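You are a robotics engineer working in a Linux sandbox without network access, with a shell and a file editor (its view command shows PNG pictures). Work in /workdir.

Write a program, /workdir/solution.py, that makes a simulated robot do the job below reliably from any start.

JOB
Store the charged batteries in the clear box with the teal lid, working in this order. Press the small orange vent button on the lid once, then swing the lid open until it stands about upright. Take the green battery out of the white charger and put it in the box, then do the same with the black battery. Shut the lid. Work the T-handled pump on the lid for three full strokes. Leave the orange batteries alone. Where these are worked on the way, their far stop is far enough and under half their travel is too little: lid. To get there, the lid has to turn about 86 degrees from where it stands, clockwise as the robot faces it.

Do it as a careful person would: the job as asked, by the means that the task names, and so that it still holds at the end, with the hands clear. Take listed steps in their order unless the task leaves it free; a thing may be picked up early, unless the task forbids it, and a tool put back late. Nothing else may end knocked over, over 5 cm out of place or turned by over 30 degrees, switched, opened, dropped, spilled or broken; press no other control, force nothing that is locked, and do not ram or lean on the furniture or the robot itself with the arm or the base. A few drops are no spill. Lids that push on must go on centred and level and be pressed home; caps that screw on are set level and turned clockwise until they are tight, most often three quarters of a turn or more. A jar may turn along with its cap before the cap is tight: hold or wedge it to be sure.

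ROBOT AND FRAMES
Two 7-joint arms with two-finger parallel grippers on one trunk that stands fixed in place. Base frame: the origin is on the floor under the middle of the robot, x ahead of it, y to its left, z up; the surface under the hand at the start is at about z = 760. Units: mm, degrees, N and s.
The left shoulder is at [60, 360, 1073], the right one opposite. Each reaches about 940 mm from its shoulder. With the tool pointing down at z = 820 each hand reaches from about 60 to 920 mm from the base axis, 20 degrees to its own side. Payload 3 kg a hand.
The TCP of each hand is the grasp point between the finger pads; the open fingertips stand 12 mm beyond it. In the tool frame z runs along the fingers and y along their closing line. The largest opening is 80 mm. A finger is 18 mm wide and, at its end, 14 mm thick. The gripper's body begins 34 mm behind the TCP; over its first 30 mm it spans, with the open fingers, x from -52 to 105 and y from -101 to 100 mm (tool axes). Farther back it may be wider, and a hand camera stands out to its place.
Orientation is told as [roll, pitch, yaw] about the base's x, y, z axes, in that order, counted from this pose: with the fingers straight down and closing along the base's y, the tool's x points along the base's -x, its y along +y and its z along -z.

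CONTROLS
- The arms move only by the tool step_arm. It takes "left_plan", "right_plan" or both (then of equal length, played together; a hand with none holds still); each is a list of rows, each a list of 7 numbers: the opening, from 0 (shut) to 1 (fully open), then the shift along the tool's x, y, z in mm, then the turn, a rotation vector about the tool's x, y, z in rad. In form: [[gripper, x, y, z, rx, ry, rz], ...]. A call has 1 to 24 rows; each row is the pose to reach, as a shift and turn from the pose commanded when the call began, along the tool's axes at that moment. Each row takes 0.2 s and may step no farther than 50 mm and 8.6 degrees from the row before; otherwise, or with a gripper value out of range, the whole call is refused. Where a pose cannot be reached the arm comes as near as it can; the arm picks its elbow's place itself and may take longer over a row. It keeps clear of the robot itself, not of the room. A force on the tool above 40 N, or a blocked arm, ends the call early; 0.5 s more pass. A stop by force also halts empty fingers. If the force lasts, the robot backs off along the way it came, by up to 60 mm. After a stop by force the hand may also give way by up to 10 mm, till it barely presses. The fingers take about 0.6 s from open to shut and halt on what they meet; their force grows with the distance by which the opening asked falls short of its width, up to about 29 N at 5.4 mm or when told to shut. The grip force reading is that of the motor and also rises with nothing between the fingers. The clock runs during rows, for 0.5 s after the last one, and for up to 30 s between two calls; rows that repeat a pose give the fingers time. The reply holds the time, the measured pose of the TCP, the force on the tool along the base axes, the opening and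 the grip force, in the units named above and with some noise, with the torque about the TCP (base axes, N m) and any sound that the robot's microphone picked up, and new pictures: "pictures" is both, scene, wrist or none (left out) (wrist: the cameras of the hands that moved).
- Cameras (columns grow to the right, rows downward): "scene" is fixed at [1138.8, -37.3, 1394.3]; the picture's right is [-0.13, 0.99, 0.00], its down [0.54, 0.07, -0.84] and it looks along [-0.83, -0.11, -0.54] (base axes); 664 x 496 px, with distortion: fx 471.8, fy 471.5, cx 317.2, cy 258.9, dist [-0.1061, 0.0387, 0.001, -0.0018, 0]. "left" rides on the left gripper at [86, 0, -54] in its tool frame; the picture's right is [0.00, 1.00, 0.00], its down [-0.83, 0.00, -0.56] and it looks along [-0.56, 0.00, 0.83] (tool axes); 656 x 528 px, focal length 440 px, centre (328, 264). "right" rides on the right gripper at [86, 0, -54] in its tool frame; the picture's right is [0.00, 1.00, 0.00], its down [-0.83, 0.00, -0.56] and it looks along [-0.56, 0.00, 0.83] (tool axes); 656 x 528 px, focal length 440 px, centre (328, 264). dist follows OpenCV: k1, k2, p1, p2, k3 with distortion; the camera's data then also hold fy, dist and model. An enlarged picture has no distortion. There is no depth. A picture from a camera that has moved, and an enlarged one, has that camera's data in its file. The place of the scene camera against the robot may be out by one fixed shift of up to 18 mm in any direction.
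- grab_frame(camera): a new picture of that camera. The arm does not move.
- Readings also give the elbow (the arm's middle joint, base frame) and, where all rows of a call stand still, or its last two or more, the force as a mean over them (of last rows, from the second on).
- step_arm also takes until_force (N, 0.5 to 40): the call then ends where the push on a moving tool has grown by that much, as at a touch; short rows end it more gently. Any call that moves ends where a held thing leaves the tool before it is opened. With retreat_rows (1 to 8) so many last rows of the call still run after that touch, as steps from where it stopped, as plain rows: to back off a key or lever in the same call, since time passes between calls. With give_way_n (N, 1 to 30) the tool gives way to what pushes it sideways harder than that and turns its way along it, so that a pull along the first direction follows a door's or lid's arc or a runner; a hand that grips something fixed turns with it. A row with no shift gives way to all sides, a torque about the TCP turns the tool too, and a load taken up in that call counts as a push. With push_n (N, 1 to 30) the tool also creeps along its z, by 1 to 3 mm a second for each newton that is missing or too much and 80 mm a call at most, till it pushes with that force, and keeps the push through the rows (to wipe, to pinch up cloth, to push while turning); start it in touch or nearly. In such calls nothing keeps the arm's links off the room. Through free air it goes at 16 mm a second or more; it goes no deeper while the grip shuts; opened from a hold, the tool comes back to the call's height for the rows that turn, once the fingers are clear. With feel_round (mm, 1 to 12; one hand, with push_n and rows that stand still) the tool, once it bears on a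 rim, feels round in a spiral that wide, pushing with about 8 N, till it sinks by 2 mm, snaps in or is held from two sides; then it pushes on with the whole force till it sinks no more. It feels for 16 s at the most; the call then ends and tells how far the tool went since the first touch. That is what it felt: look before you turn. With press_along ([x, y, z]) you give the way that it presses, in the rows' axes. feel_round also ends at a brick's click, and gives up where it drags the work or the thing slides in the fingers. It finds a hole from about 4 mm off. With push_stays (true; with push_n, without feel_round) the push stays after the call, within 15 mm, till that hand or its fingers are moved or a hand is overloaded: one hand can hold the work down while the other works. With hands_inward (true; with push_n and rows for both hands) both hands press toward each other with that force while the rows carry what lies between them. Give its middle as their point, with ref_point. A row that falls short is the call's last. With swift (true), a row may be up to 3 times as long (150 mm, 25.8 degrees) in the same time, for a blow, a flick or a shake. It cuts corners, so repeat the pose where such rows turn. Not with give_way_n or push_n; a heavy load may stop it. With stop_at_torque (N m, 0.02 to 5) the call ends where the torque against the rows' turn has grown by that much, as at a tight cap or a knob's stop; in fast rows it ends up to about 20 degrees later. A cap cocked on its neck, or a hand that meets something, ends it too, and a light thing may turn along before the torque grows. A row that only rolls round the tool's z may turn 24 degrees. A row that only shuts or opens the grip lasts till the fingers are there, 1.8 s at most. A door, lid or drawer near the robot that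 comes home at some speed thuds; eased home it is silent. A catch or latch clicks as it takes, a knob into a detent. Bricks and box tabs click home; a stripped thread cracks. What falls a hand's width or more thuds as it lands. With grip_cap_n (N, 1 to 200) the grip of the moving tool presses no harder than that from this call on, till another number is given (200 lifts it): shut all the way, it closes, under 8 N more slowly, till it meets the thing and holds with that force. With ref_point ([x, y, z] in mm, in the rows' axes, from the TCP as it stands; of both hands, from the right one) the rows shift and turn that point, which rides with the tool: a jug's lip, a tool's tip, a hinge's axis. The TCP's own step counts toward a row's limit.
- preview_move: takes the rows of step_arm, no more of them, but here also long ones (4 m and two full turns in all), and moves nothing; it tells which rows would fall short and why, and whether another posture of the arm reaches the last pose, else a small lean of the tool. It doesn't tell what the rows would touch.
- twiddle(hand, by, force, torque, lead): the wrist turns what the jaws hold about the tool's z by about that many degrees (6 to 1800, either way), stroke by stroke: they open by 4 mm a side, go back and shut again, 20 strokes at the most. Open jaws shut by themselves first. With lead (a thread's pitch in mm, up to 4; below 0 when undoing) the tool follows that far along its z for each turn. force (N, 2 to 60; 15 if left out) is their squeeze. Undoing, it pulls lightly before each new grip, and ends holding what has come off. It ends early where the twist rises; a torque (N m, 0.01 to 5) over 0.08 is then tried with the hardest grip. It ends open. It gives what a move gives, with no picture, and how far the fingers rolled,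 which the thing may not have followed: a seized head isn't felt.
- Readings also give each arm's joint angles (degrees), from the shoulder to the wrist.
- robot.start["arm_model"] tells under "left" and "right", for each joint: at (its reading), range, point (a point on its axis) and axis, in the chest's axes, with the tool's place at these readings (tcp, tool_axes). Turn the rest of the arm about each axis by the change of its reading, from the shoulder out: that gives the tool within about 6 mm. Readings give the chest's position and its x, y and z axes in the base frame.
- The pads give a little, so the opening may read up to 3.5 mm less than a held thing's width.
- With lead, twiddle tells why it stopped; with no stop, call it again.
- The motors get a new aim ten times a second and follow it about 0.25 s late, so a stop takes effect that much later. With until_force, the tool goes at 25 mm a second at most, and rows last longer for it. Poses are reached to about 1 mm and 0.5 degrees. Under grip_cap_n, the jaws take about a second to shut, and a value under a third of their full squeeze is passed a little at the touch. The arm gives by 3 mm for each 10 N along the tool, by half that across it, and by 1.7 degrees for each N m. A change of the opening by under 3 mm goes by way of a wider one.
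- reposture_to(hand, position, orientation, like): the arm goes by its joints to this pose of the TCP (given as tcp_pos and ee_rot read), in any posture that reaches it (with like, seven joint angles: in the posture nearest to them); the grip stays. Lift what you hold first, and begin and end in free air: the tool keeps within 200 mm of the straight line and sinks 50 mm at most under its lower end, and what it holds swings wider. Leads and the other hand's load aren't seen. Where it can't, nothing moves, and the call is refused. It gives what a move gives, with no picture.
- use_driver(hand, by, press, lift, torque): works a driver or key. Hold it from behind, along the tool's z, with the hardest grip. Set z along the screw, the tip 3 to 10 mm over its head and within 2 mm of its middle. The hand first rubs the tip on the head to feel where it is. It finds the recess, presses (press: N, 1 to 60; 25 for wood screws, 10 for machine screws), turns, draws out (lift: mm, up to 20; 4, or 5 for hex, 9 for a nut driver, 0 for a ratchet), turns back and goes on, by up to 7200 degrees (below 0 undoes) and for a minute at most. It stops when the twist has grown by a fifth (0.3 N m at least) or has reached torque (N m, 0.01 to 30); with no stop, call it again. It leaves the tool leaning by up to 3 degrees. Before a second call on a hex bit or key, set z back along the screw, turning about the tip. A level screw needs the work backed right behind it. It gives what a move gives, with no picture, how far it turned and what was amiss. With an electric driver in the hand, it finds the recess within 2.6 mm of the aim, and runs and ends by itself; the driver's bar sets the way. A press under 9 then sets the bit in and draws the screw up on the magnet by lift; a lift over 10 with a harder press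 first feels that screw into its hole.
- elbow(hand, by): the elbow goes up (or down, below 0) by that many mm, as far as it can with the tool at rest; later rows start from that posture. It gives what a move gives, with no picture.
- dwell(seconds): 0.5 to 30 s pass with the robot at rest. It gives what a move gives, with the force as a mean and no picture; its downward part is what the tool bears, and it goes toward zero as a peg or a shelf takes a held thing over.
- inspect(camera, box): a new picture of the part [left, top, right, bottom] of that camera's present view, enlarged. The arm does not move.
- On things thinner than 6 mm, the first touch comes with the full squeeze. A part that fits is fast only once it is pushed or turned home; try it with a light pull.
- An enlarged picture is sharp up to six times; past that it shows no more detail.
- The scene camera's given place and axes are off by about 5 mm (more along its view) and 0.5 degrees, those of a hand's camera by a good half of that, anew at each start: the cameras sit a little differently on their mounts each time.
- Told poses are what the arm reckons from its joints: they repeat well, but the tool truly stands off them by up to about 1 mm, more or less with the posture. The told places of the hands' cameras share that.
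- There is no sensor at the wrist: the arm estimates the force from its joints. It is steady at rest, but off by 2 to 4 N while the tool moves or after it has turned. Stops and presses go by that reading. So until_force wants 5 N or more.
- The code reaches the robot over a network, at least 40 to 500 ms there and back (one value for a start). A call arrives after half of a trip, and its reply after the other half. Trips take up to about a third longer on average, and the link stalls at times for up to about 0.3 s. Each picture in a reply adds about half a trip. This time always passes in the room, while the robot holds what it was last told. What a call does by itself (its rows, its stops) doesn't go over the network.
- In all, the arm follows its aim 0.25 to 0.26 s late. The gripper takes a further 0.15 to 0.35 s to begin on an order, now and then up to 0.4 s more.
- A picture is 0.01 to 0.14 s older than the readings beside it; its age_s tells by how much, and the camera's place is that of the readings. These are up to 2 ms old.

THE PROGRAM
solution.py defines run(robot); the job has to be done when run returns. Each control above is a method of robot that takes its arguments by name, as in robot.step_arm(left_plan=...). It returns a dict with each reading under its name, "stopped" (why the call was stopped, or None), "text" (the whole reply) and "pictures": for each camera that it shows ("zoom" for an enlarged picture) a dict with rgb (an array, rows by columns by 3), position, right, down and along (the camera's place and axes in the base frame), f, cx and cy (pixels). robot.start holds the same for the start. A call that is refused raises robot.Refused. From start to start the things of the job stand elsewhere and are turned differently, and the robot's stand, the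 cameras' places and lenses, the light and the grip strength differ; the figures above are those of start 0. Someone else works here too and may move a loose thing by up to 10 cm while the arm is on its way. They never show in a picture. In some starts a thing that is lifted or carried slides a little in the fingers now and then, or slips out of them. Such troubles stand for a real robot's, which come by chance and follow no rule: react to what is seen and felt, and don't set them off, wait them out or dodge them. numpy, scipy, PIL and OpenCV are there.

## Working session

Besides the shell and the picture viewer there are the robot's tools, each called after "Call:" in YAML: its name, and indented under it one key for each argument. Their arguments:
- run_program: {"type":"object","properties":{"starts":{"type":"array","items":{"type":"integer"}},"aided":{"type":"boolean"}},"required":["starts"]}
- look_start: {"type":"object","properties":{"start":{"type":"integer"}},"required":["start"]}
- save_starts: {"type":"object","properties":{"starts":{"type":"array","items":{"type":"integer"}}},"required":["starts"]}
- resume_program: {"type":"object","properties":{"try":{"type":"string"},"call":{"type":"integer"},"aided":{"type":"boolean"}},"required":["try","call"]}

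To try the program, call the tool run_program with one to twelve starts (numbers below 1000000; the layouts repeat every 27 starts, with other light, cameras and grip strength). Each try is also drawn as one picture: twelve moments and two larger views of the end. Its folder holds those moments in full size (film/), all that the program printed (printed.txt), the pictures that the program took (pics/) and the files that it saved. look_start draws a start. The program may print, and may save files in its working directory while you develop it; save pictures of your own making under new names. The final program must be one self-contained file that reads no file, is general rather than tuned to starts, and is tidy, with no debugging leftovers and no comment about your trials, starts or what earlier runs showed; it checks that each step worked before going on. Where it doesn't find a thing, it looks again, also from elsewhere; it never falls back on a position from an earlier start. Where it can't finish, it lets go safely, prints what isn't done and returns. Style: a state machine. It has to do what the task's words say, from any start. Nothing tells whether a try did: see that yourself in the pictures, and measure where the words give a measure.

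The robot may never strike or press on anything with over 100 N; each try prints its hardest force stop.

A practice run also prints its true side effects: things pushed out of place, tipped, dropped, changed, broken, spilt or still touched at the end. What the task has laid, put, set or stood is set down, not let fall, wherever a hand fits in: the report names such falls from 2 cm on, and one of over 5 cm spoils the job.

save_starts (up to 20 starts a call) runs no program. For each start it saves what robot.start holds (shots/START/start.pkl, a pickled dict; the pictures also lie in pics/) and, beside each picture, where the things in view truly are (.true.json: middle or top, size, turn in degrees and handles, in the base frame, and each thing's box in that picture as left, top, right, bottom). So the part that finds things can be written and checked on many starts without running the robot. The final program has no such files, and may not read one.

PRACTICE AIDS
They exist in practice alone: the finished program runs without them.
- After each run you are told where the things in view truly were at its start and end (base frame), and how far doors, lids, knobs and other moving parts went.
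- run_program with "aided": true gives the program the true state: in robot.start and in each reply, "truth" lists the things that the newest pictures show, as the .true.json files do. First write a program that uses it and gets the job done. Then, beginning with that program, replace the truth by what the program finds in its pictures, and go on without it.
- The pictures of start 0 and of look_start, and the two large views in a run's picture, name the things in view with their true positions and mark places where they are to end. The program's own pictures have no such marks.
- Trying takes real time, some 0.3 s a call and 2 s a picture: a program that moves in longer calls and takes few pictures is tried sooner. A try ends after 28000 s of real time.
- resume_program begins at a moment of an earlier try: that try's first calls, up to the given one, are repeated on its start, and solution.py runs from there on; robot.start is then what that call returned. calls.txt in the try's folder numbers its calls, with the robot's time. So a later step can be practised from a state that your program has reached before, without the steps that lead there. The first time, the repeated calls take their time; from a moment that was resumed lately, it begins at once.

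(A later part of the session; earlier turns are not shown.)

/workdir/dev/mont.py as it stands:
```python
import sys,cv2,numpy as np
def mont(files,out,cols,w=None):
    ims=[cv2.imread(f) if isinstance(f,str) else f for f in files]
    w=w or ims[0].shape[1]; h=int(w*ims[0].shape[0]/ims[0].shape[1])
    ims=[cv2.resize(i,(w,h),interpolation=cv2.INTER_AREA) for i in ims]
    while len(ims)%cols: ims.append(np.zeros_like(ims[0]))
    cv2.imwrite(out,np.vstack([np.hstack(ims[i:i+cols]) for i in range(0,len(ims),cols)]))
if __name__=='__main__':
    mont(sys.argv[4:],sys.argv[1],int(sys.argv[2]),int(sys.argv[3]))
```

View /tmp/a.jpg

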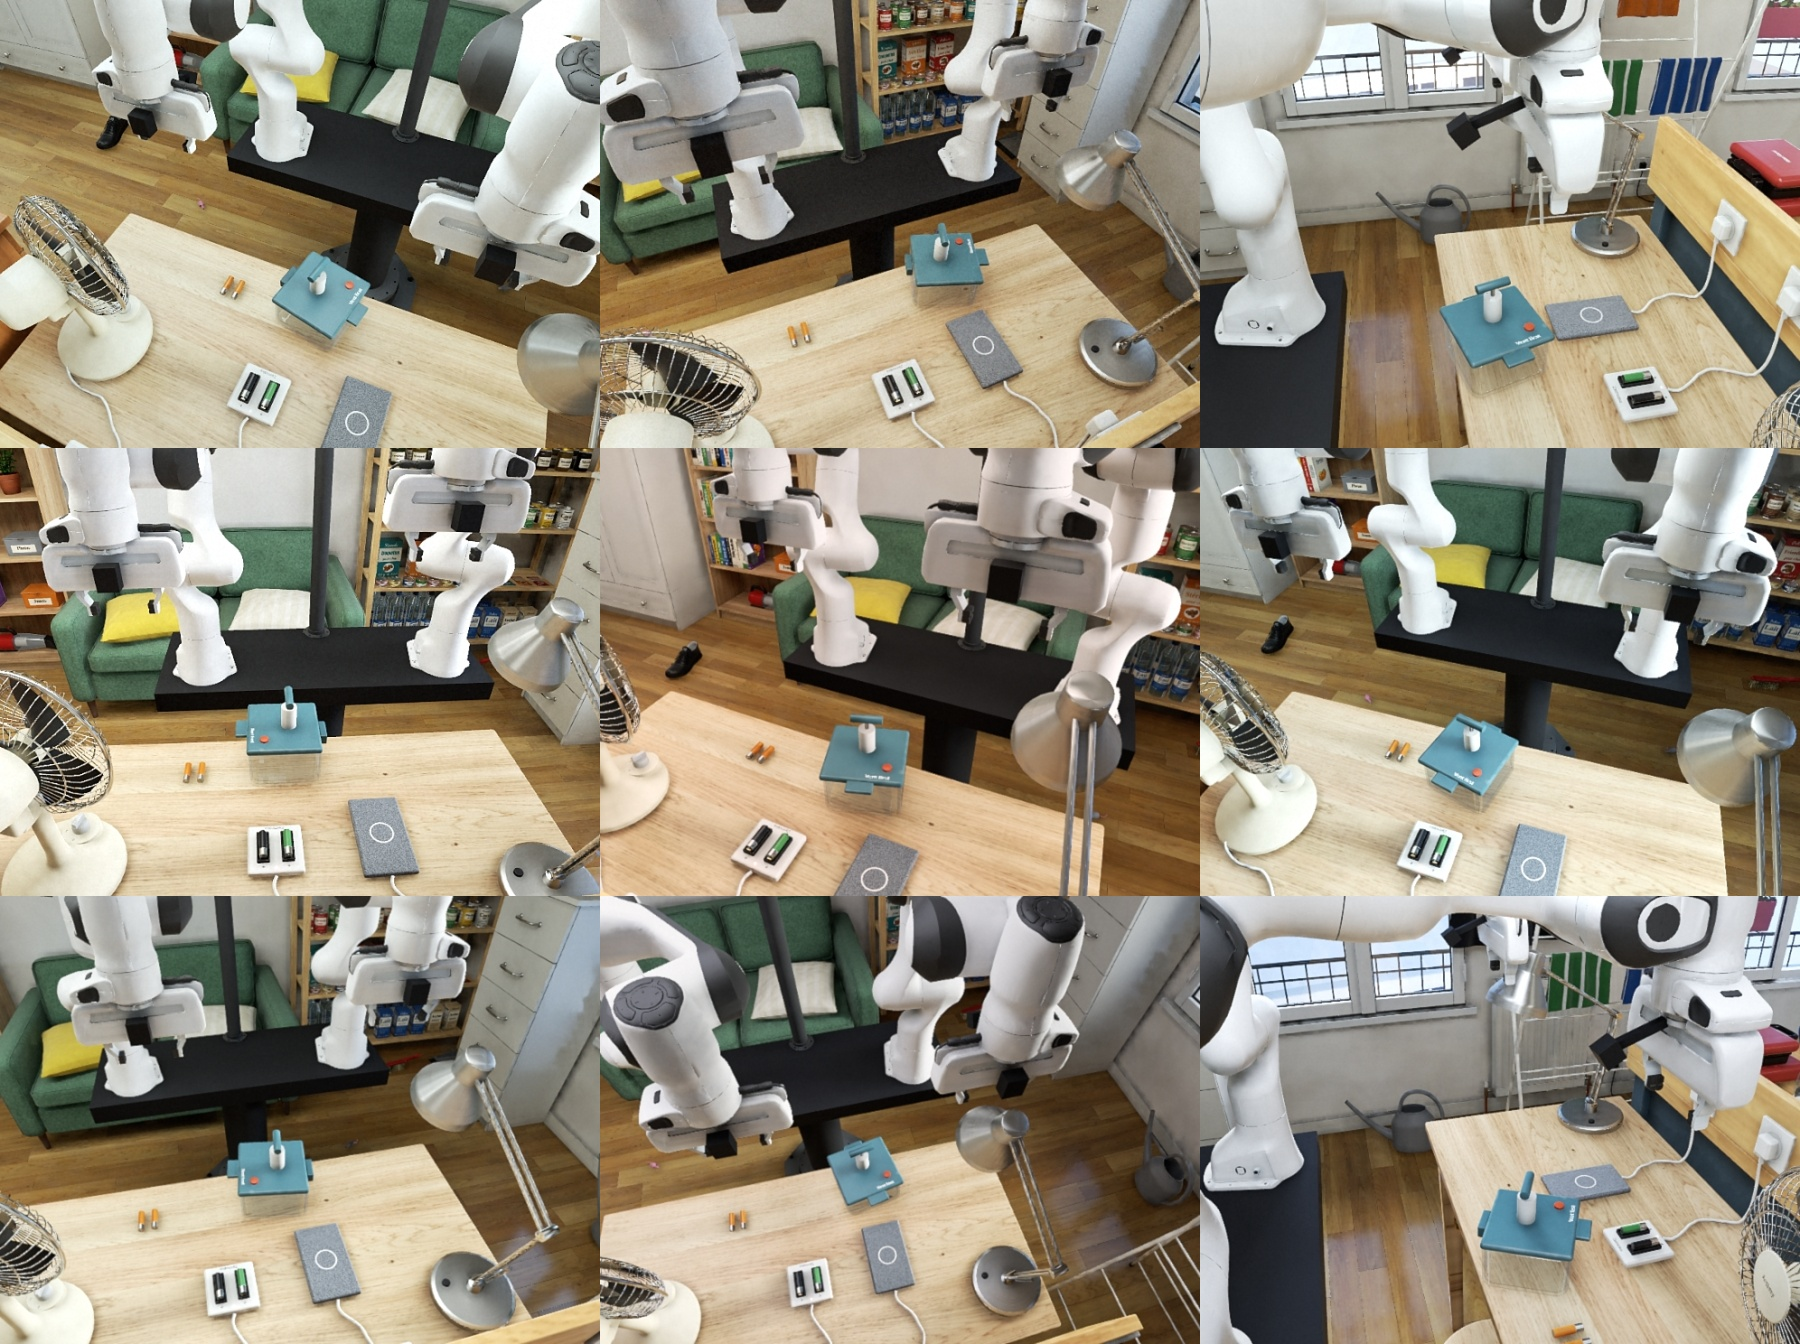

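View /tmp/b.jpg

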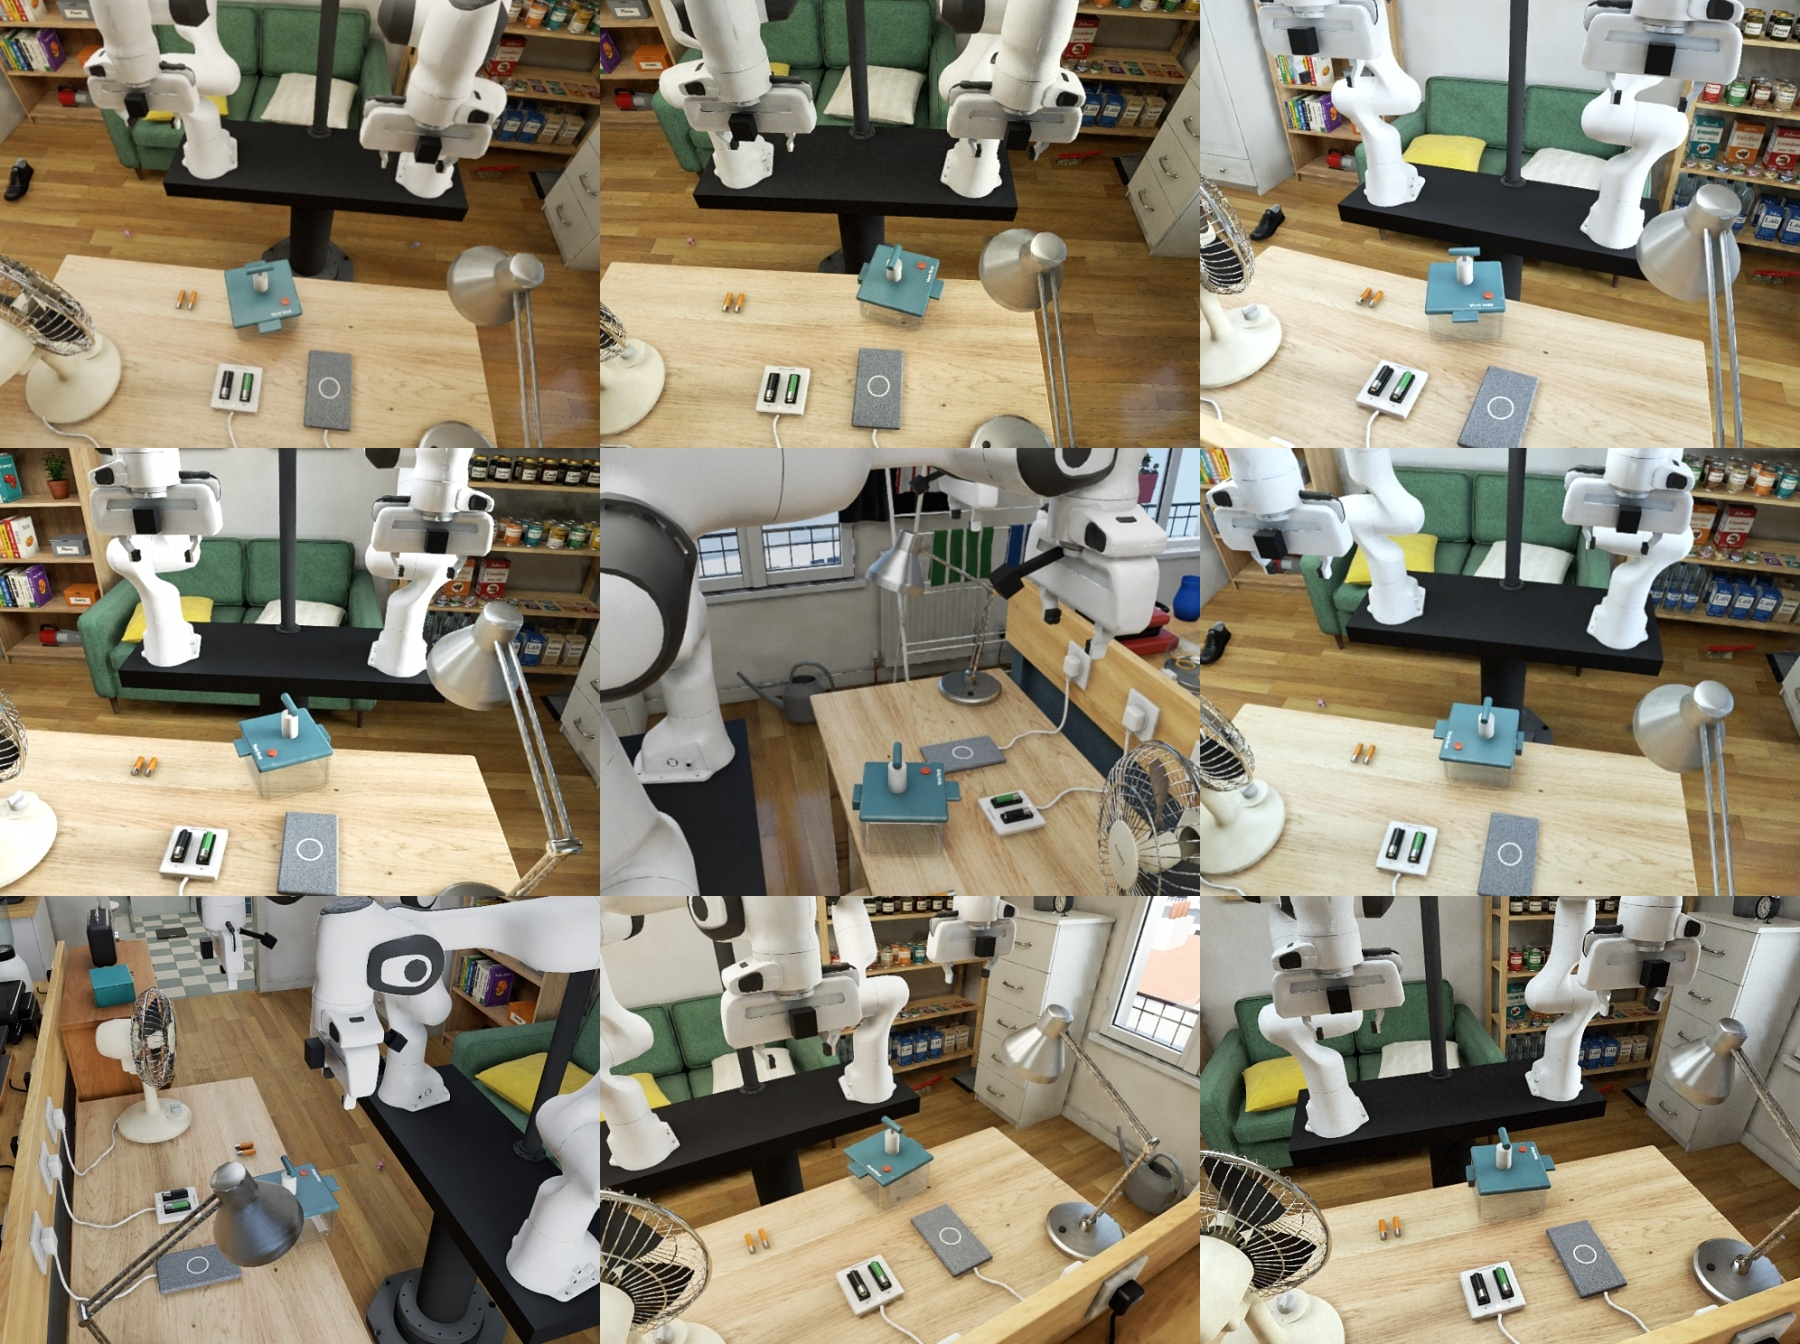

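```bash
cd /workdir; cat > dev/truth.py <<'E'
import json,glob,pickle,sys
import numpy as np
def load(s):
    d={}
    for c in ('scene','left','right'):
        for t in json.load(open(f'/workdir/shots/{s}/pics/000_{c}.true.json'))['things']:
            k=(t['name'],tuple(t.get('centre',t.get('top'))))
            if k not in d: d[k]=t
    st=pickle.load(open(f'/workdir/shots/{s}/start.pkl','rb'))
    return st,list(d.values())
def starts(): return sorted(int(p.split('/')[-1]) for p in glob.glob('/workdir/shots/*'))
if __name__=='__main__':
  names={}
  for s in starts():
    st,T=load(s)
    for t in T: names.setdefault(t['name'],(s,t))
    g=lambda n:[t for t in T if t['name']==n]
    l=g('lid')[0]; h=np.array(l['handles'][0]); p=np.array(l['pivot']); u=(h-p)[:2]; L=np.linalg.norm(u); u/=L; v=np.array([-u[1],u[0]])
    loc=lambda q:(round(float((np.array(q)-p)[:2]@u),1),round(float((np.array(q)-p)[:2]@v),1))
    b=[t['centre'] for t in g('rechargeable battery') if t['centre'][2]>780]
    c=np.mean(b,0)
    cen=p[:2]+u*83
    print(s,'box',cen.round(),'dir',round(np.degrees(np.arctan2(u[1],u[0]))),'L',round(L,1),'vent',loc(g('vent key')[0]['centre']),'pump',loc(g('pump handle')[0]['centre']),'chg',c[:2],'rel',(cen-c[:2]).round(),np.round(st['left_tcp_pos']),np.round(st['right_tcp_pos']))
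  for n,(s,t) in names.items(): print(s,t)
E
python3 dev/truth.py | cut -c1-260
```

```text
0 box [520. -65.] dir 104 L 175.4 vent (124.8, 44.8) pump (72.3, 0.3) chg [690. -80.] rel [-170.   15.] [ 577.   88. 1256.] [ 483. -350. 1209.]
1 box [569. -36.] dir 77 L 176.4 vent (125.0, 45.8) pump (72.8, 0.1) chg [790. -80.] rel [-221.   44.] [ 646.  189. 1188.] [ 563. -344. 1162.]
2 box [474.  17.] dir 71 L 175.8 vent (124.9, 45.8) pump (73.1, 0.1) chg [ 690. -180.] rel [-216.  197.] [ 508.  130. 1228.] [ 580. -373. 1264.]
3 box [458. 150.] dir -75 L 175.9 vent (124.6, 44.6) pump (72.3, -0.5) chg [690.  20.] rel [-232.  130.] [ 520.  422. 1179.] [4.850e+02 1.000e+00 1.214e+03]
4 box [ 453. -150.] dir -91 L 176.0 vent (125.5, 44.4) pump (73.0, -0.2) chg [ 690. -180.] rel [-237.   30.] [ 549.   84. 1261.] [ 521. -405. 1174.]
5 box [526. -36.] dir 17 L 175.6 vent (124.4, 44.8) pump (72.1, 0.1) chg [ 740. -130.] rel [-214.   94.] [ 627.  199. 1242.] [ 494. -222. 1206.]
6 box [601. -10.] dir -15 L 175.6 vent (124.8, 44.7) pump (72.5, -0.9) chg [790. -30.] rel [-189.   20.] [ 588.  282. 1221.] [ 575. -307. 1214.]
7 box [616.  -1.] dir -98 L 175.9 vent (124.7, 44.9) pump (72.8, -0.2) chg [ 840. -130.] rel [-224.  129.] [ 626.  231. 1206.] [ 606. -205. 1174.]
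8 box [462. 110.] dir 10 L 176.9 vent (125.2, 45.1) pump (73.2, -0.2) chg [690. -80.] rel [-228.  190.] [ 590.  306. 1270.] [ 558. -106. 1216.]
9 box [ 532. -114.] dir -27 L 175.8 vent (125.4, 44.9) pump (72.9, 0.7) chg [ 740. -130.] rel [-208.   16.] [ 560.  174. 1208.] [ 620. -323. 1191.]
10 box [ 593. -100.] dir 20 L 176.2 vent (125.2, 44.7) pump (73.4, 0.4) chg [ 790. -130.] rel [-197.   30.] [ 514.  166. 1201.] [ 419. -335. 1177.]
11 box [503. 150.] dir 75 L 175.6 vent (124.8, 44.7) pump (72.5, -0.9) chg [740. -80.] rel [-237.  230.] [ 470.  320. 1204.] [ 477.  -89. 1208.]
12 box [523.  83.] dir 21 L 176.6 vent (125.4, 45.3) pump (73.7, -0.3) chg [740.  20.] rel [-217.   63.] [ 512.  366. 1264.] [ 568. -123. 1267.]
13 box [568.  58.] dir -65 L 176.3 vent (124.4, 45.0) pump (72.9, 0.4) chg [790. -80.] rel [-222.  138.] [ 477.  303. 1177.] [ 569. -140. 1223.]
14 box [428.  -5.] dir -17 L 175.9 vent (124.3, 44.8) pump (72.1, 0.3) chg [640. -30.] rel [-212.   25.] [ 624.  245. 1269.] [ 559. -239. 1256.]
15 box [603.  27.] dir -89 L 176.0 vent (125.1, 45.2) pump (73.0, 0.3) chg [840. -80.] rel [-237.  107.] [ 467.  242. 1245.] [ 627. -266. 1242.]
16 box [541.  96.] dir -175 L 176.6 vent (125.2, 44.5) pump (73.2, -0.2) chg [790. -30.] rel [-249.  126.] [ 512.  253. 1218.] [ 605. -189. 1251.]
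17 box [506. 187.] dir -79 L 175.3 vent (125.0, 44.6) pump (72.4, -0.0) chg [740.  20.] rel [-234.  167.] [ 461.  403. 1228.] [ 586.  -11. 1184.]
18 box [513.  25.] dir 82 L 175.6 vent (125.0, 45.5) pump (72.7, -0.1) chg [740. -80.] rel [-227.  105.] [ 591.  204. 1222.] [ 466. -256. 1184.]
19 box [498. 106.] dir 83 L 175.3 vent (124.5, 45.2) pump (72.6, -0.3) chg [740. -30.] rel [-242.  136.] [ 567.  335. 1223.] [ 549. -166. 1263.]
0 {'name': 'vent key', 'centre': [466.0, -35.0, 862.0], 'handles': [[466.0, -35.0, 864.0]], 'moves': 'slides', 'axis': [0.0, 0.0, -1.0], 'now': -0.0, 'shut_open': [0.0, 2.0], 'box': [361, 302, 371, 309]}
0 {'name': 'lid', 'centre': [519.0, -62.0, 857.0], 'handles': [[497.0, 25.0, 853.0]], 'moves': 'turns', 'axis': [0.97, 0.25, 0.0], 'pivot': [540.0, -145.0, 854.0], 'now': -0.0, 'shut_open': [0.0, 90.0], 'box': [299, 295, 409, 366]}
0 {'name': 'rechargeable battery', 'centre': [690.0, -58.0, 786.0], 'size': [13.0, 50.0, 13.0], 'yaw': -90.0, 'tilt': 0, 'foot_top_z': [779.0, 792.0], 'box': [334, 422, 346, 455]}
0 {'name': 'vacuum box', 'top': [520.0, -65.0, 764.0], 'size': [142.0, 142.0], 'yaw': -166.0}
0 {'name': 'pump handle', 'centre': [522.0, -75.0, 932.0], 'handles': [[522.0, -75.0, 932.0]], 'moves': 'slides', 'axis': [0.0, 0.0, 1.0], 'now': -0.0, 'shut_open': [0.0, 40.0], 'box': [334, 277, 350, 307]}
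0 {'name': 'desk fan vanes', 'centre': [675.0, -441.0, 1025.0], 'moves': 'turns', 'axis': [0.97, -0.26, 0.0], 'pivot': [700.0, -447.0, 1025.0], 'now': 0.0, 'shut_open': [0.0, 180.0], 'box': [-14, 201, 135, 353]}
0 {'name': 'desk fan', 'centre': [715.0, -451.0, 959.0], 'size': [268.0, 220.0, 399.0], 'yaw': -105.0, 'tilt': 0, 'foot_top_z': [760.0, 1159.0], 'handles': [[710.0, -450.0, 897.0]], 'box': [-39, 187, 162, 492]}
0 {'name': 'desk fan speed dial', 'centre': [647.0, -433.0, 807.0], 'handles': [[647.0, -433.0, 806.0]], 'moves': 'turns', 'axis': [0.0, 0.0, -1.0], 'pivot': [647.0, -433.0, 796.0], 'now': 0.0, 'shut_open': [0.0, 120.0], 'box': [104, 367, 126, 392]}
1 {'name': 'desk lamp', 'centre': [801.0, 370.0, 988.0], 'size': [170.0, 374.0, 456.0], 'yaw': -80.0, 'tilt': 0, 'foot_top_z': [760.0, 1216.0], 'box': [567, 346, 673, 527]}
1 {'name': 'charging pad', 'centre': [770.0, 120.0, 766.0], 'size': [100.0, 170.0, 12.0], 'yaw': -90.0, 'tilt': 0, 'foot_top_z': [760.0, 772.0], 'box': [351, 415, 435, 530]}
7 {'name': 'spring contact', 'centre': [814.0, -152.0, 783.0], 'handles': [[814.0, -152.0, 786.0]], 'moves': 'slides', 'axis': [-1.0, 0.0, 0.0], 'now': 1.5, 'shut_open': [0.0, 2.0]}
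9 {'name': 'desk fan plug', 'centre': [988.0, -310.0, 940.0], 'size': [36.0, 40.0, 43.0], 'yaw': -90.0, 'tilt': 90, 'foot_top_z': [920.0, 960.0]}
14 {'name': 'charging pad plug', 'centre': [888.0, 190.0, 940.0], 'size': [36.0, 40.0, 43.0], 'yaw': -90.0, 'tilt': 90, 'foot_top_z': [920.0, 960.0], 'box': [513, 229, 532, 258]}
17 {'name': 'battery charger', 'centre': [740.0, 20.0, 772.0], 'size': [100.0, 100.0, 25.0], 'yaw': -90.0, 'tilt': 0, 'foot_top_z': [760.0, 785.0], 'box': [260, 397, 337, 466]}
```

```bash
cd /workdir; cat > dev/lib0.py <<'E'
import numpy as np, cv2, pickle
from scipy.spatial.transform import Rotation as Rot, Slerp
R0=np.diag([-1.,1.,-1.])
def rz(d): return Rot.from_euler('z',d,degrees=True).as_matrix()
def about(ax,d): return Rot.from_rotvec(np.radians(d)*np.asarray(ax,float)).as_matrix()
def down(yaw,pitch=0,roll=0):
    "pitch>0: fingers lean toward the camera side (camera looks more downward)"
    return rz(yaw)@R0@about([0,1,0],pitch)@about([1,0,0],roll)
class Bot:
    def __init__(s,robot):
        s.r=robot; s.last=robot.start; s.log=[]
        s.cmd={h:s.meas(h) for h in('left','right')}
        s.g={h:min(1,s.last[h+'_width']/80) for h in('left','right')}
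        s.truth={}
        s.note(robot.start,'start')
    def meas(s,h):
        return np.array(s.last[h+'_tcp_pos']),Rot.from_euler('xyz',s.last[h+'_ee_rot'],degrees=True).as_matrix()@R0
    def note(s,r,tag=''):
        if 'left_tcp_pos' in r or 'right_tcp_pos' in r: s.last={**s.last,**r}
        if r.get('pictures'): s.log.append((tag,r))
        for t in r.get('truth') or []:
            s.truth[t['name']]=t
    def save(s): pickle.dump(s.log,open('log.pkl','wb'))
    def show(s,h,tag=''):
        l=s.last; print(tag,h,'t',l['clock'],'cmd',s.cmd[h][0].round(1),'p',l[h+'_tcp_pos'],'r',l[h+'_ee_rot'],'F',l[h+'_ft_force'],'T',l[h+'_wrist_torque'],'w',l[h+'_width'],l[h+'_gripper_force'],'q',np.round(l[h+'_joint angles']).astype(int).tolist(),'STOP '+str(l['stopped']) if l['stopped'] else '', [x for x in l['text'].split('\n') if not x.startswith(('left_','right_','clock','chest'))])
    def play(s,h,poses,g=None,tag='',**kw):
        if g is not None: s.g[h]=g
        for i in range(0,len(poses),24):
            p0,Q=s.cmd[h]; ch=poses[i:i+24]
            rows=[[float(s.g[h]),*map(float,Q.T@(p-p0)),*map(float,Rot.from_matrix(Q.T@R).as_rotvec())] for p,R in ch]
            k=dict(kw)
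            if i+24<len(poses): k.pop('pictures',None)
            r=s.r.step_arm(**{h+'_plan':rows},**k); s.note(r,tag)
            s.cmd[h]=ch[-1]
            s.show(h,tag)
            if r['stopped']:
                s.cmd[h]=s.meas(h); break
        return r
    def line(s,h,p,R=None,step=40,ang=7,frm=None):
        p0,Q=frm or s.cmd[h]; R=Q if R is None else R; p=np.asarray(p,float)
        rv=Rot.from_matrix(Q.T@R).as_rotvec()
        n=max(1,int(np.ceil(max(np.linalg.norm(p-p0)/step,np.degrees(np.linalg.norm(rv))/ang))))
        return [(p0+(p-p0)*k/n,Q@Rot.from_rotvec(rv*k/n).as_matrix()) for k in range(1,n+1)]
    def move(s,h,p,R=None,step=40,hold=1,**kw):
        L=s.line(h,p,R,step); return s.play(h,L+[L[-1]]*hold,**kw)
    def grab(s,c,tag=''):
        r=s.r.grab_frame(camera=c); s.note(r,tag); return r
    def zoom(s,c,box,tag=''):
        r=s.r.inspect(camera=c,box=[int(b) for b in box]); s.note(r,tag); return r
def project(c,P):
    d=np.atleast_2d(P)-c['position']; z=d@c['along']; x=d@c['right']/z; y=d@c['down']/z
    if c.get('dist') is not None:
        k1,k2,p1,p2,k3=c['dist']; r=x*x+y*y; k=1+k1*r+k2*r*r+k3*r**3
        x,y=x*k+2*p1*x*y+p2*(r+2*x*x),y*k+p1*(r+2*y*y)+2*p2*x*y
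    return np.c_[c['cx']+c['f']*x,c['cy']+c.get('fy',c['f'])*y]
E
cat dev/lib0.py > solution.py; cat >> solution.py <<'E'
def run(robot):
    b=Bot(robot)
    print(robot.start.keys()); print(type(robot.start['truth']), str(robot.start['truth'])[:300])
    lid=b.truth['lid']; piv=np.array(lid['pivot']); u=np.array(lid['handles'][0])-piv; u[2]=0; u/=np.linalg.norm(u); Z=np.array([0,0,1.]); v=np.cross(Z,u)
    d=np.degrees(np.arctan2(u[1],u[0]))
    P=lambda a,c,z: np.r_[(piv+a*u+c*v)[:2],z]
    sc=robot.start['pictures']['scene']
    def szoom(p,r,tag):
        x,y=project(sc,p)[0]; rr=b.zoom('scene',[max(0,x-r*1.33),max(0,y-r),min(664,x+r*1.33),min(496,y+r)],tag); return rr
    r=szoom(P(83,0,840),75,'box'); print(r.keys(), r['text'], {k:(v if k!='rgb' else v.shape) for k,v in r['pictures']['zoom'].items()})
    h='left'
    def look(target,dist,R,tag):
        along=R@np.array([-.56,0,.83]); cam=target-along*dist; p=cam-R@np.array([86,0,-54.])
        return b.move(h,p,R,pictures='wrist',tag=tag,hold=2)
    r=look(P(83,0,860),330,down(0,25),'top'); print(r['text'])
    look(np.array([690,-80,786.]),330,down(0,10),'chg_far')
    b.move(h,[690,-80,1000],down(-80,0))
    look(np.array([690,-80,786.]),170,down(-80,0),'chg_near')
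    b.zoom(h,[178,144,478,384],'chg_zoom')
    b.move(h,[690,-40,1020],down(-80,0))
    look(P(83,0,860),260,down(d-180,15),'top2')
    b.move(h,P(200,0,1000),down(d-180,0))
    b.move(h,P(178,0,900),down(d-180,0),pictures='both',tag='overtab',hold=2)
    szoom(P(170,0,900),90,'hand')
    b.move(h,P(240,0,850),down(d-180,-20),pictures='both',tag='front',hold=2)
    b.move(h,P(200,0,900),down(d-180,0),g=0)
    b.move(h,P(125,45,920),down(d-180,0),g=0,pictures='both',tag='overvent',hold=2)
    szoom(P(100,0,920),70,'hand')
    b.save()
E
```

```text
(no output)
```

Call:
run_program:
  starts: [0]
  aided: true

```text
start 0: the program ran to its end; ended at 24 s after 15 calls; force stops 0; side effects: none; picture: runs/002_start0/film.png
truly, at the start (base frame, mm): vent key middle [466.0, -35.0, 862.0], slid to -0.0 (shut 0.0, open 2.0); lid middle [519.0, -62.0, 857.0], turned to -0.0 degrees (shut 0.0, open 90.0); rechargeable battery middle [690.0, -58.0, 786.0], turned -90.0 degrees; vacuum box top [520.0, -65.0, 764.0], turned -166.0 degrees; rechargeable battery middle [690.0, -102.0, 786.0], turned -90.0 degrees; pump handle middle [522.0, -75.0, 932.0], slid to -0.0 (shut 0.0, open 40.0); desk fan vanes middle [675.0, -441.0, 1025.0], turned to 0.0 degrees (shut 0.0, open 180.0); desk fan middle [715.0, -451.0, 959.0], turned -105.0 degrees; desk fan speed dial middle [647.0, -433.0, 807.0], turned to 0.0 degrees (shut 0.0, open 120.0)
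truly, at the end (base frame, mm): vent key middle [466.0, -35.0, 862.0], slid to -0.0 (shut 0.0, open 2.0); lid middle [519.0, -62.0, 857.0], turned to -0.0 degrees (shut 0.0, open 90.0); rechargeable battery middle [690.0, -58.0, 786.0], turned -90.0 degrees; vacuum box top [520.0, -65.0, 764.0], turned -166.0 degrees; rechargeable battery middle [690.0, -102.0, 786.0], turned -90.0 degrees; pump handle middle [522.0, -75.0, 932.0], slid to -0.0 (shut 0.0, open 40.0); vacuum box middle [522.0, -72.0, 804.0], turned -166.0 degrees; spring contact middle [664.0, -58.0, 783.0], slid to 1.5 (shut 0.0, open 2.0); rechargeable battery middle [490.0, -230.0, 767.0], turned -90.0 degrees; rechargeable battery middle [490.0, -260.0, 767.0], turned -90.0 degrees; battery charger middle [690.0, -80.0, 772.0], turned -90.0 degrees; desk fan vanes middle [675.0, -441.0, 1025.0], turned to 0.0 degrees (shut 0.0, open 180.0); charging pad middle [670.0, 120.0, 766.0], turned -90.0 degrees; desk fan middle [715.0, -451.0, 959.0], turned -105.0 degrees; battery charger cord middle [872.0, -75.0, 797.0]; desk fan speed dial middle [647.0, -433.0, 807.0], turned to 0.0 degrees (shut 0.0, open 120.0)
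truly, parts that move: vent key slides from 0 (shut) to 2 (open) mm: -0 at the start, -0 to -0 on the way, -0 at the end; lid turns from 0 (shut) to 90 (open) degrees: -0 at the start, -0 to -0 on the way, -0 at the end; pump handle slides from 0 (shut) to 40 (open) mm: -0 at the start, -0 to -0 on the way, -0 at the end; desk fan vanes turns from 0 (shut) to 180 (open) degrees: 0 at the start, 0 to 0 on the way, 0 at the end; desk fan speed dial turns from 0 (shut) to 120 (open) degrees: 0 at the start, 0 to 0 on the way, 0 at the end; spring contact slides from 0 (shut) to 2 (open) mm: 1.5 at the start, 1.5 to 1.5 on the way, 1.5 at the end
est position: [0.0, -0.1, 1072.9]
chest axes: [[1.0, -0.0001, 0.0], [0.0001, 1.0, 0.0001], [0.0, -0.0001, 1.0]]
chg_far left t 4.7 cmd [ 630.9  -80.  1019.7] p [630.6, -80.1, 1020.1] r [0.1, 9.9, 0.2] F [-0.8, 0.1, 1.0] T [0.13, 0.01, -0.2] w 80.0 0.1 q [32, 41, 7, 64, 1, 83, 37]  ["left joints allow a turn about the tool's z of: [260.0, -90.0]"]
 left t 8.1 cmd [ 690.  -80. 1000.] p [689.4, -79.9, 999.8] r [0.1, 0.1, -80.0] F [3.0, 4.4, 1.0] T [-0.09, 0.6, -0.25] w 80.0 0.1 q [26, 48, 16, 58, -13, 76, -40]  ["left joints allow a turn about the tool's z of: [180.0, -170.0]"]
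chg_near left t 10.1 cmd [688.4 -70.9 873.1] p [688.6, -70.6, 873.2] r [0.2, 0.1, -79.9] F [2.9, 3.6, 1.6] T [-0.08, 0.62, -0.24] w 80.0 0.0 q [25, 53, 15, 68, -14, 61, -39]  ["left joints allow a turn about the tool's z of: [180.0, -170.0]"]
 left t 12.2 cmd [ 690.  -40. 1020.] p [689.6, -40.3, 1020.3] r [0.2, 0.1, -79.9] F [2.2, 4.1, 1.9] T [-0.33, 0.6, -0.27] w 80.0 0.0 q [22, 41, 17, 67, -12, 73, -42]  ["left joints allow a turn about the tool's z of: [180.0, -170.0]"]
top2 left t 14.4 cmd [ 515.8  -49.3 1031.7] p [515.2, -49.1, 1032.1] r [0.0, 14.7, -75.6] F [3.1, 3.9, 1.4] T [-0.15, 0.55, -0.08] w 80.0 0.1 q [29, 22, 18, 94, -14, 79, -25]  ["left joints allow a turn about the tool's z of: [190.0, -150.0]"]
 left t 16.2 cmd [ 491.    48.9 1000. ] p [491.3, 49.2, 999.8] r [0.1, 0.0, -75.5] F [3.2, 4.4, 2.0] T [-0.14, 0.55, -0.01] w 80.0 0.1 q [19, 2, 17, 127, -1, 51, -39]  ["left joints allow a turn about the tool's z of: [170.0, -150.0]"]
overtab left t 17.9 cmd [496.4  27.6 900. ] p [495.7, 27.0, 899.9] r [0.1, 0.1, -75.5] F [1.9, 3.6, 1.4] T [-0.18, 0.53, -0.19] w 80.0 0.1 q [21, 15, 17, 127, -7, 38, -33]  ["left joints allow a turn about the tool's z of: [210.0, -160.0]"]
front left t 20.2 cmd [481.1  87.7 850. ] p [481.5, 87.7, 849.6] r [0.0, -20.0, -75.9] F [2.7, 3.9, 2.3] T [-0.01, 0.53, -0.08] w 80.0 0.1 q [-4, 17, 37, 144, 28, 9, -73]  ["left joints allow a turn about the tool's z of: [210.0, -210.0]"]
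 left t 22.0 cmd [491.   48.9 900. ] p [490.6, 49.1, 899.9] r [0.2, -0.1, -75.7] F [2.2, 4.8, 0.9] T [-0.18, 0.65, -0.36] w 0.0 22.7 q [20, 12, 15, 131, -6, 37, -36]  ["left joints allow a turn about the tool's z of: [210.0, -160.0]"]
overvent left t 23.7 cmd [465.7 -34.9 920. ] p [465.3, -35.5, 919.7] r [0.2, -0.1, -75.7] F [2.8, 3.9, 1.9] T [-0.26, 0.67, -0.26] w 0.0 22.0 q [26, 16, 18, 124, -7, 42, -26]  ["left joints allow a turn about the tool's z of: [210.0, -150.0]"]
```

```bash
cd /workdir; ls -R runs | head -60; head -c 2600 runs/002_start0/printed.txt; cut -c1-150 runs/002_start0/calls.txt | head -5
```

```text
runs:
002_start0

runs/002_start0:
calls.txt
film
film.png
log.pkl
pics
printed.txt
solution.py

runs/002_start0/film:
00_0s.png
01_8s.png
02_8s.png
03_14s.png
04_14s.png
05_18s.png
06_18s.png
07_20s.png
08_20s.png
09_24s.png
10_24s.png
11_24s.png

runs/002_start0/pics:
000_left.json
000_left.png
000_right.json
000_right.png
000_scene.json
000_scene.png
001_zoom.json
001_zoom.png
002_left.json
002_left.png
003_left.json
003_left.png
006_left.json
006_left.png
007_zoom.json
007_zoom.png
009_left.json
009_left.png
012_left.json
012_left.png
012_scene.json
012_scene.png
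013_zoom.json
013_zoom.png
014_left.json
014_left.png
014_scene.json
014_scene.png
016_left.json
016_left.png
016_scene.json
016_scene.png
017_zoom.json
dict_keys(['stopped', 'text', 'clock', 'left_tcp_pos', 'left_ee_rot', 'left_ft_force', 'left_wrist_torque', 'left_width', 'left_gripper_force', 'left_joint angles', 'left_elbow', 'right_tcp_pos', 'right_ee_rot', 'right_ft_force', 'right_wrist_torque', 'right_width', 'right_gripper_force', 'right_joint angles', 'right_elbow', 'chest position', 'chest axes', 'truth', 'pictures', 'arm_model'])
<class 'list'> [{'name': 'vent key', 'centre': [466.0, -35.0, 862.0], 'handles': [[466.0, -35.0, 864.0]], 'moves': 'slides', 'axis': [0.0, 0.0, -1.0], 'now': -0.0, 'shut_open': [0.0, 2.0]}, {'name': 'lid', 'centre': [519.0, -62.0, 857.0], 'handles': [[497.0, 25.0, 853.0]], 'moves': 'turns', 'axis': [0.97, 0.25, 0.
dict_keys(['stopped', 'text', '3.26 times; it has an f, cx and cy of its own', 'truth', 'pictures']) 3.26 times; it has an f, cx and cy of its own {'position': array([1138.8,  -37.3, 1394.3]), 'right': array([-0.1285,  0.9917,  0.    ]), 'down': array([ 0.5374,  0.0696, -0.8404]), 'along': array([-0.8335, -0.108 , -0.5419]), 'f': 1537.1, 'cx': 231.7, 'cy': -0.4, 'age_s': 0.104, 'rgb': (498, 664, 3)}
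top left t 2.6 cmd [ 523.   -64.5 1101.1] p [522.7, -64.7, 1101.1] r [0.1, 24.8, 0.2] F [-0.8, -0.8, 0.0] T [0.25, 0.16, -0.26] w 80.0 0.0 q [29, 28, 11, 74, 11, 98, 40]  ["left joints allow a turn about the tool's z of: [280.0, -80.0]"]
clock: 2.6
left_tcp_pos: [522.7, -64.7, 1101.1]
left_ee_rot: [0.1, 24.8, 0.2]
left_ft_force: [-0.8, -0.8, 0.0]
left_mean force: [-0.99, -0.87, 0.19]
left_wrist_torque: [0.25, 0.16, -0.26]
left_width: 80.0
left_gripper_force: 0.0
left_joint angles: [29.4, 27.7, 10.9, 74.4, 10.7, 97.5, 39.7]
left_elbow: [243.1, 239.1, 1314.8]
right_tcp_pos: [482.8, -350.3, 1209.2]
right_ee_rot: [0.0, 0.0, 0.0]
right_ft_force: [-0.2, 0.5, 0.4]
right_mean force: [0.08, 0.32, 0.4]
right_wrist_torque: [0.05, 0.0, 0.12]
right_width: 80.0
right_gripper_force: 0.2
right_joint angles: [2.8, -24.8, -1.2, 123.7, -0.5, 81.0, 1.8]
right_elbow: [3.0, -365.1, 1393.8]
left joints allow a turn about the tool's z of: [280.0, -80.0]
chest position: [0.0, -0.1, 1072.9]
chest axes: [[1.0, -0.0001, 0.0], [0.0001, 1.0, 0.0001], [0.0, -0.0001, 1.0]]
chg_far left t 4.7 cmd [ 630.9  -80.  1019.7] p [630.6, -80.1, 1020.1] r [0.1, 9.9, 0.2] F [-0.8, 0.1, 1.0] T [0.13, 0.01, -0.2] w 80.0 0.1 q [32, 41, 7, 64, 1, 83, 37]  ["left joints allow a turn about the tool's z of: [260.0, -90.0]"]
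 left t 8.1 cmd [ 690.  -80. 1000.] p [689.4, -79.9, 999.8] r [0.1, 0.1, -80.0] F [3.0, 4.4, 1.0] T [-0.09, 0.6, -0.25] w 80.0 0.1 q [26, 48, 16, 58, -13, 76, -40]  ["left joints allow a turn 1 0.2 s inspect
2 2.6 s step_arm
3 4.7 s step_arm
4 8.1 s step_arm
5 10.1 s step_arm
```

```bash
cd /workdir/runs/002_start0/pics; python3 /workdir/dev/mont.py /tmp/a.jpg 3 656 001_zoom.png 002_left.png 003_left.png 006_left.png 007_zoom.png 009_left.png; python3 /workdir/dev/mont.py /tmp/b.jpg 3 656 012_left.png 013_zoom.png 014_left.png 014_scene.png 016_left.png 017_zoom.png
```

```text
(no output)
```

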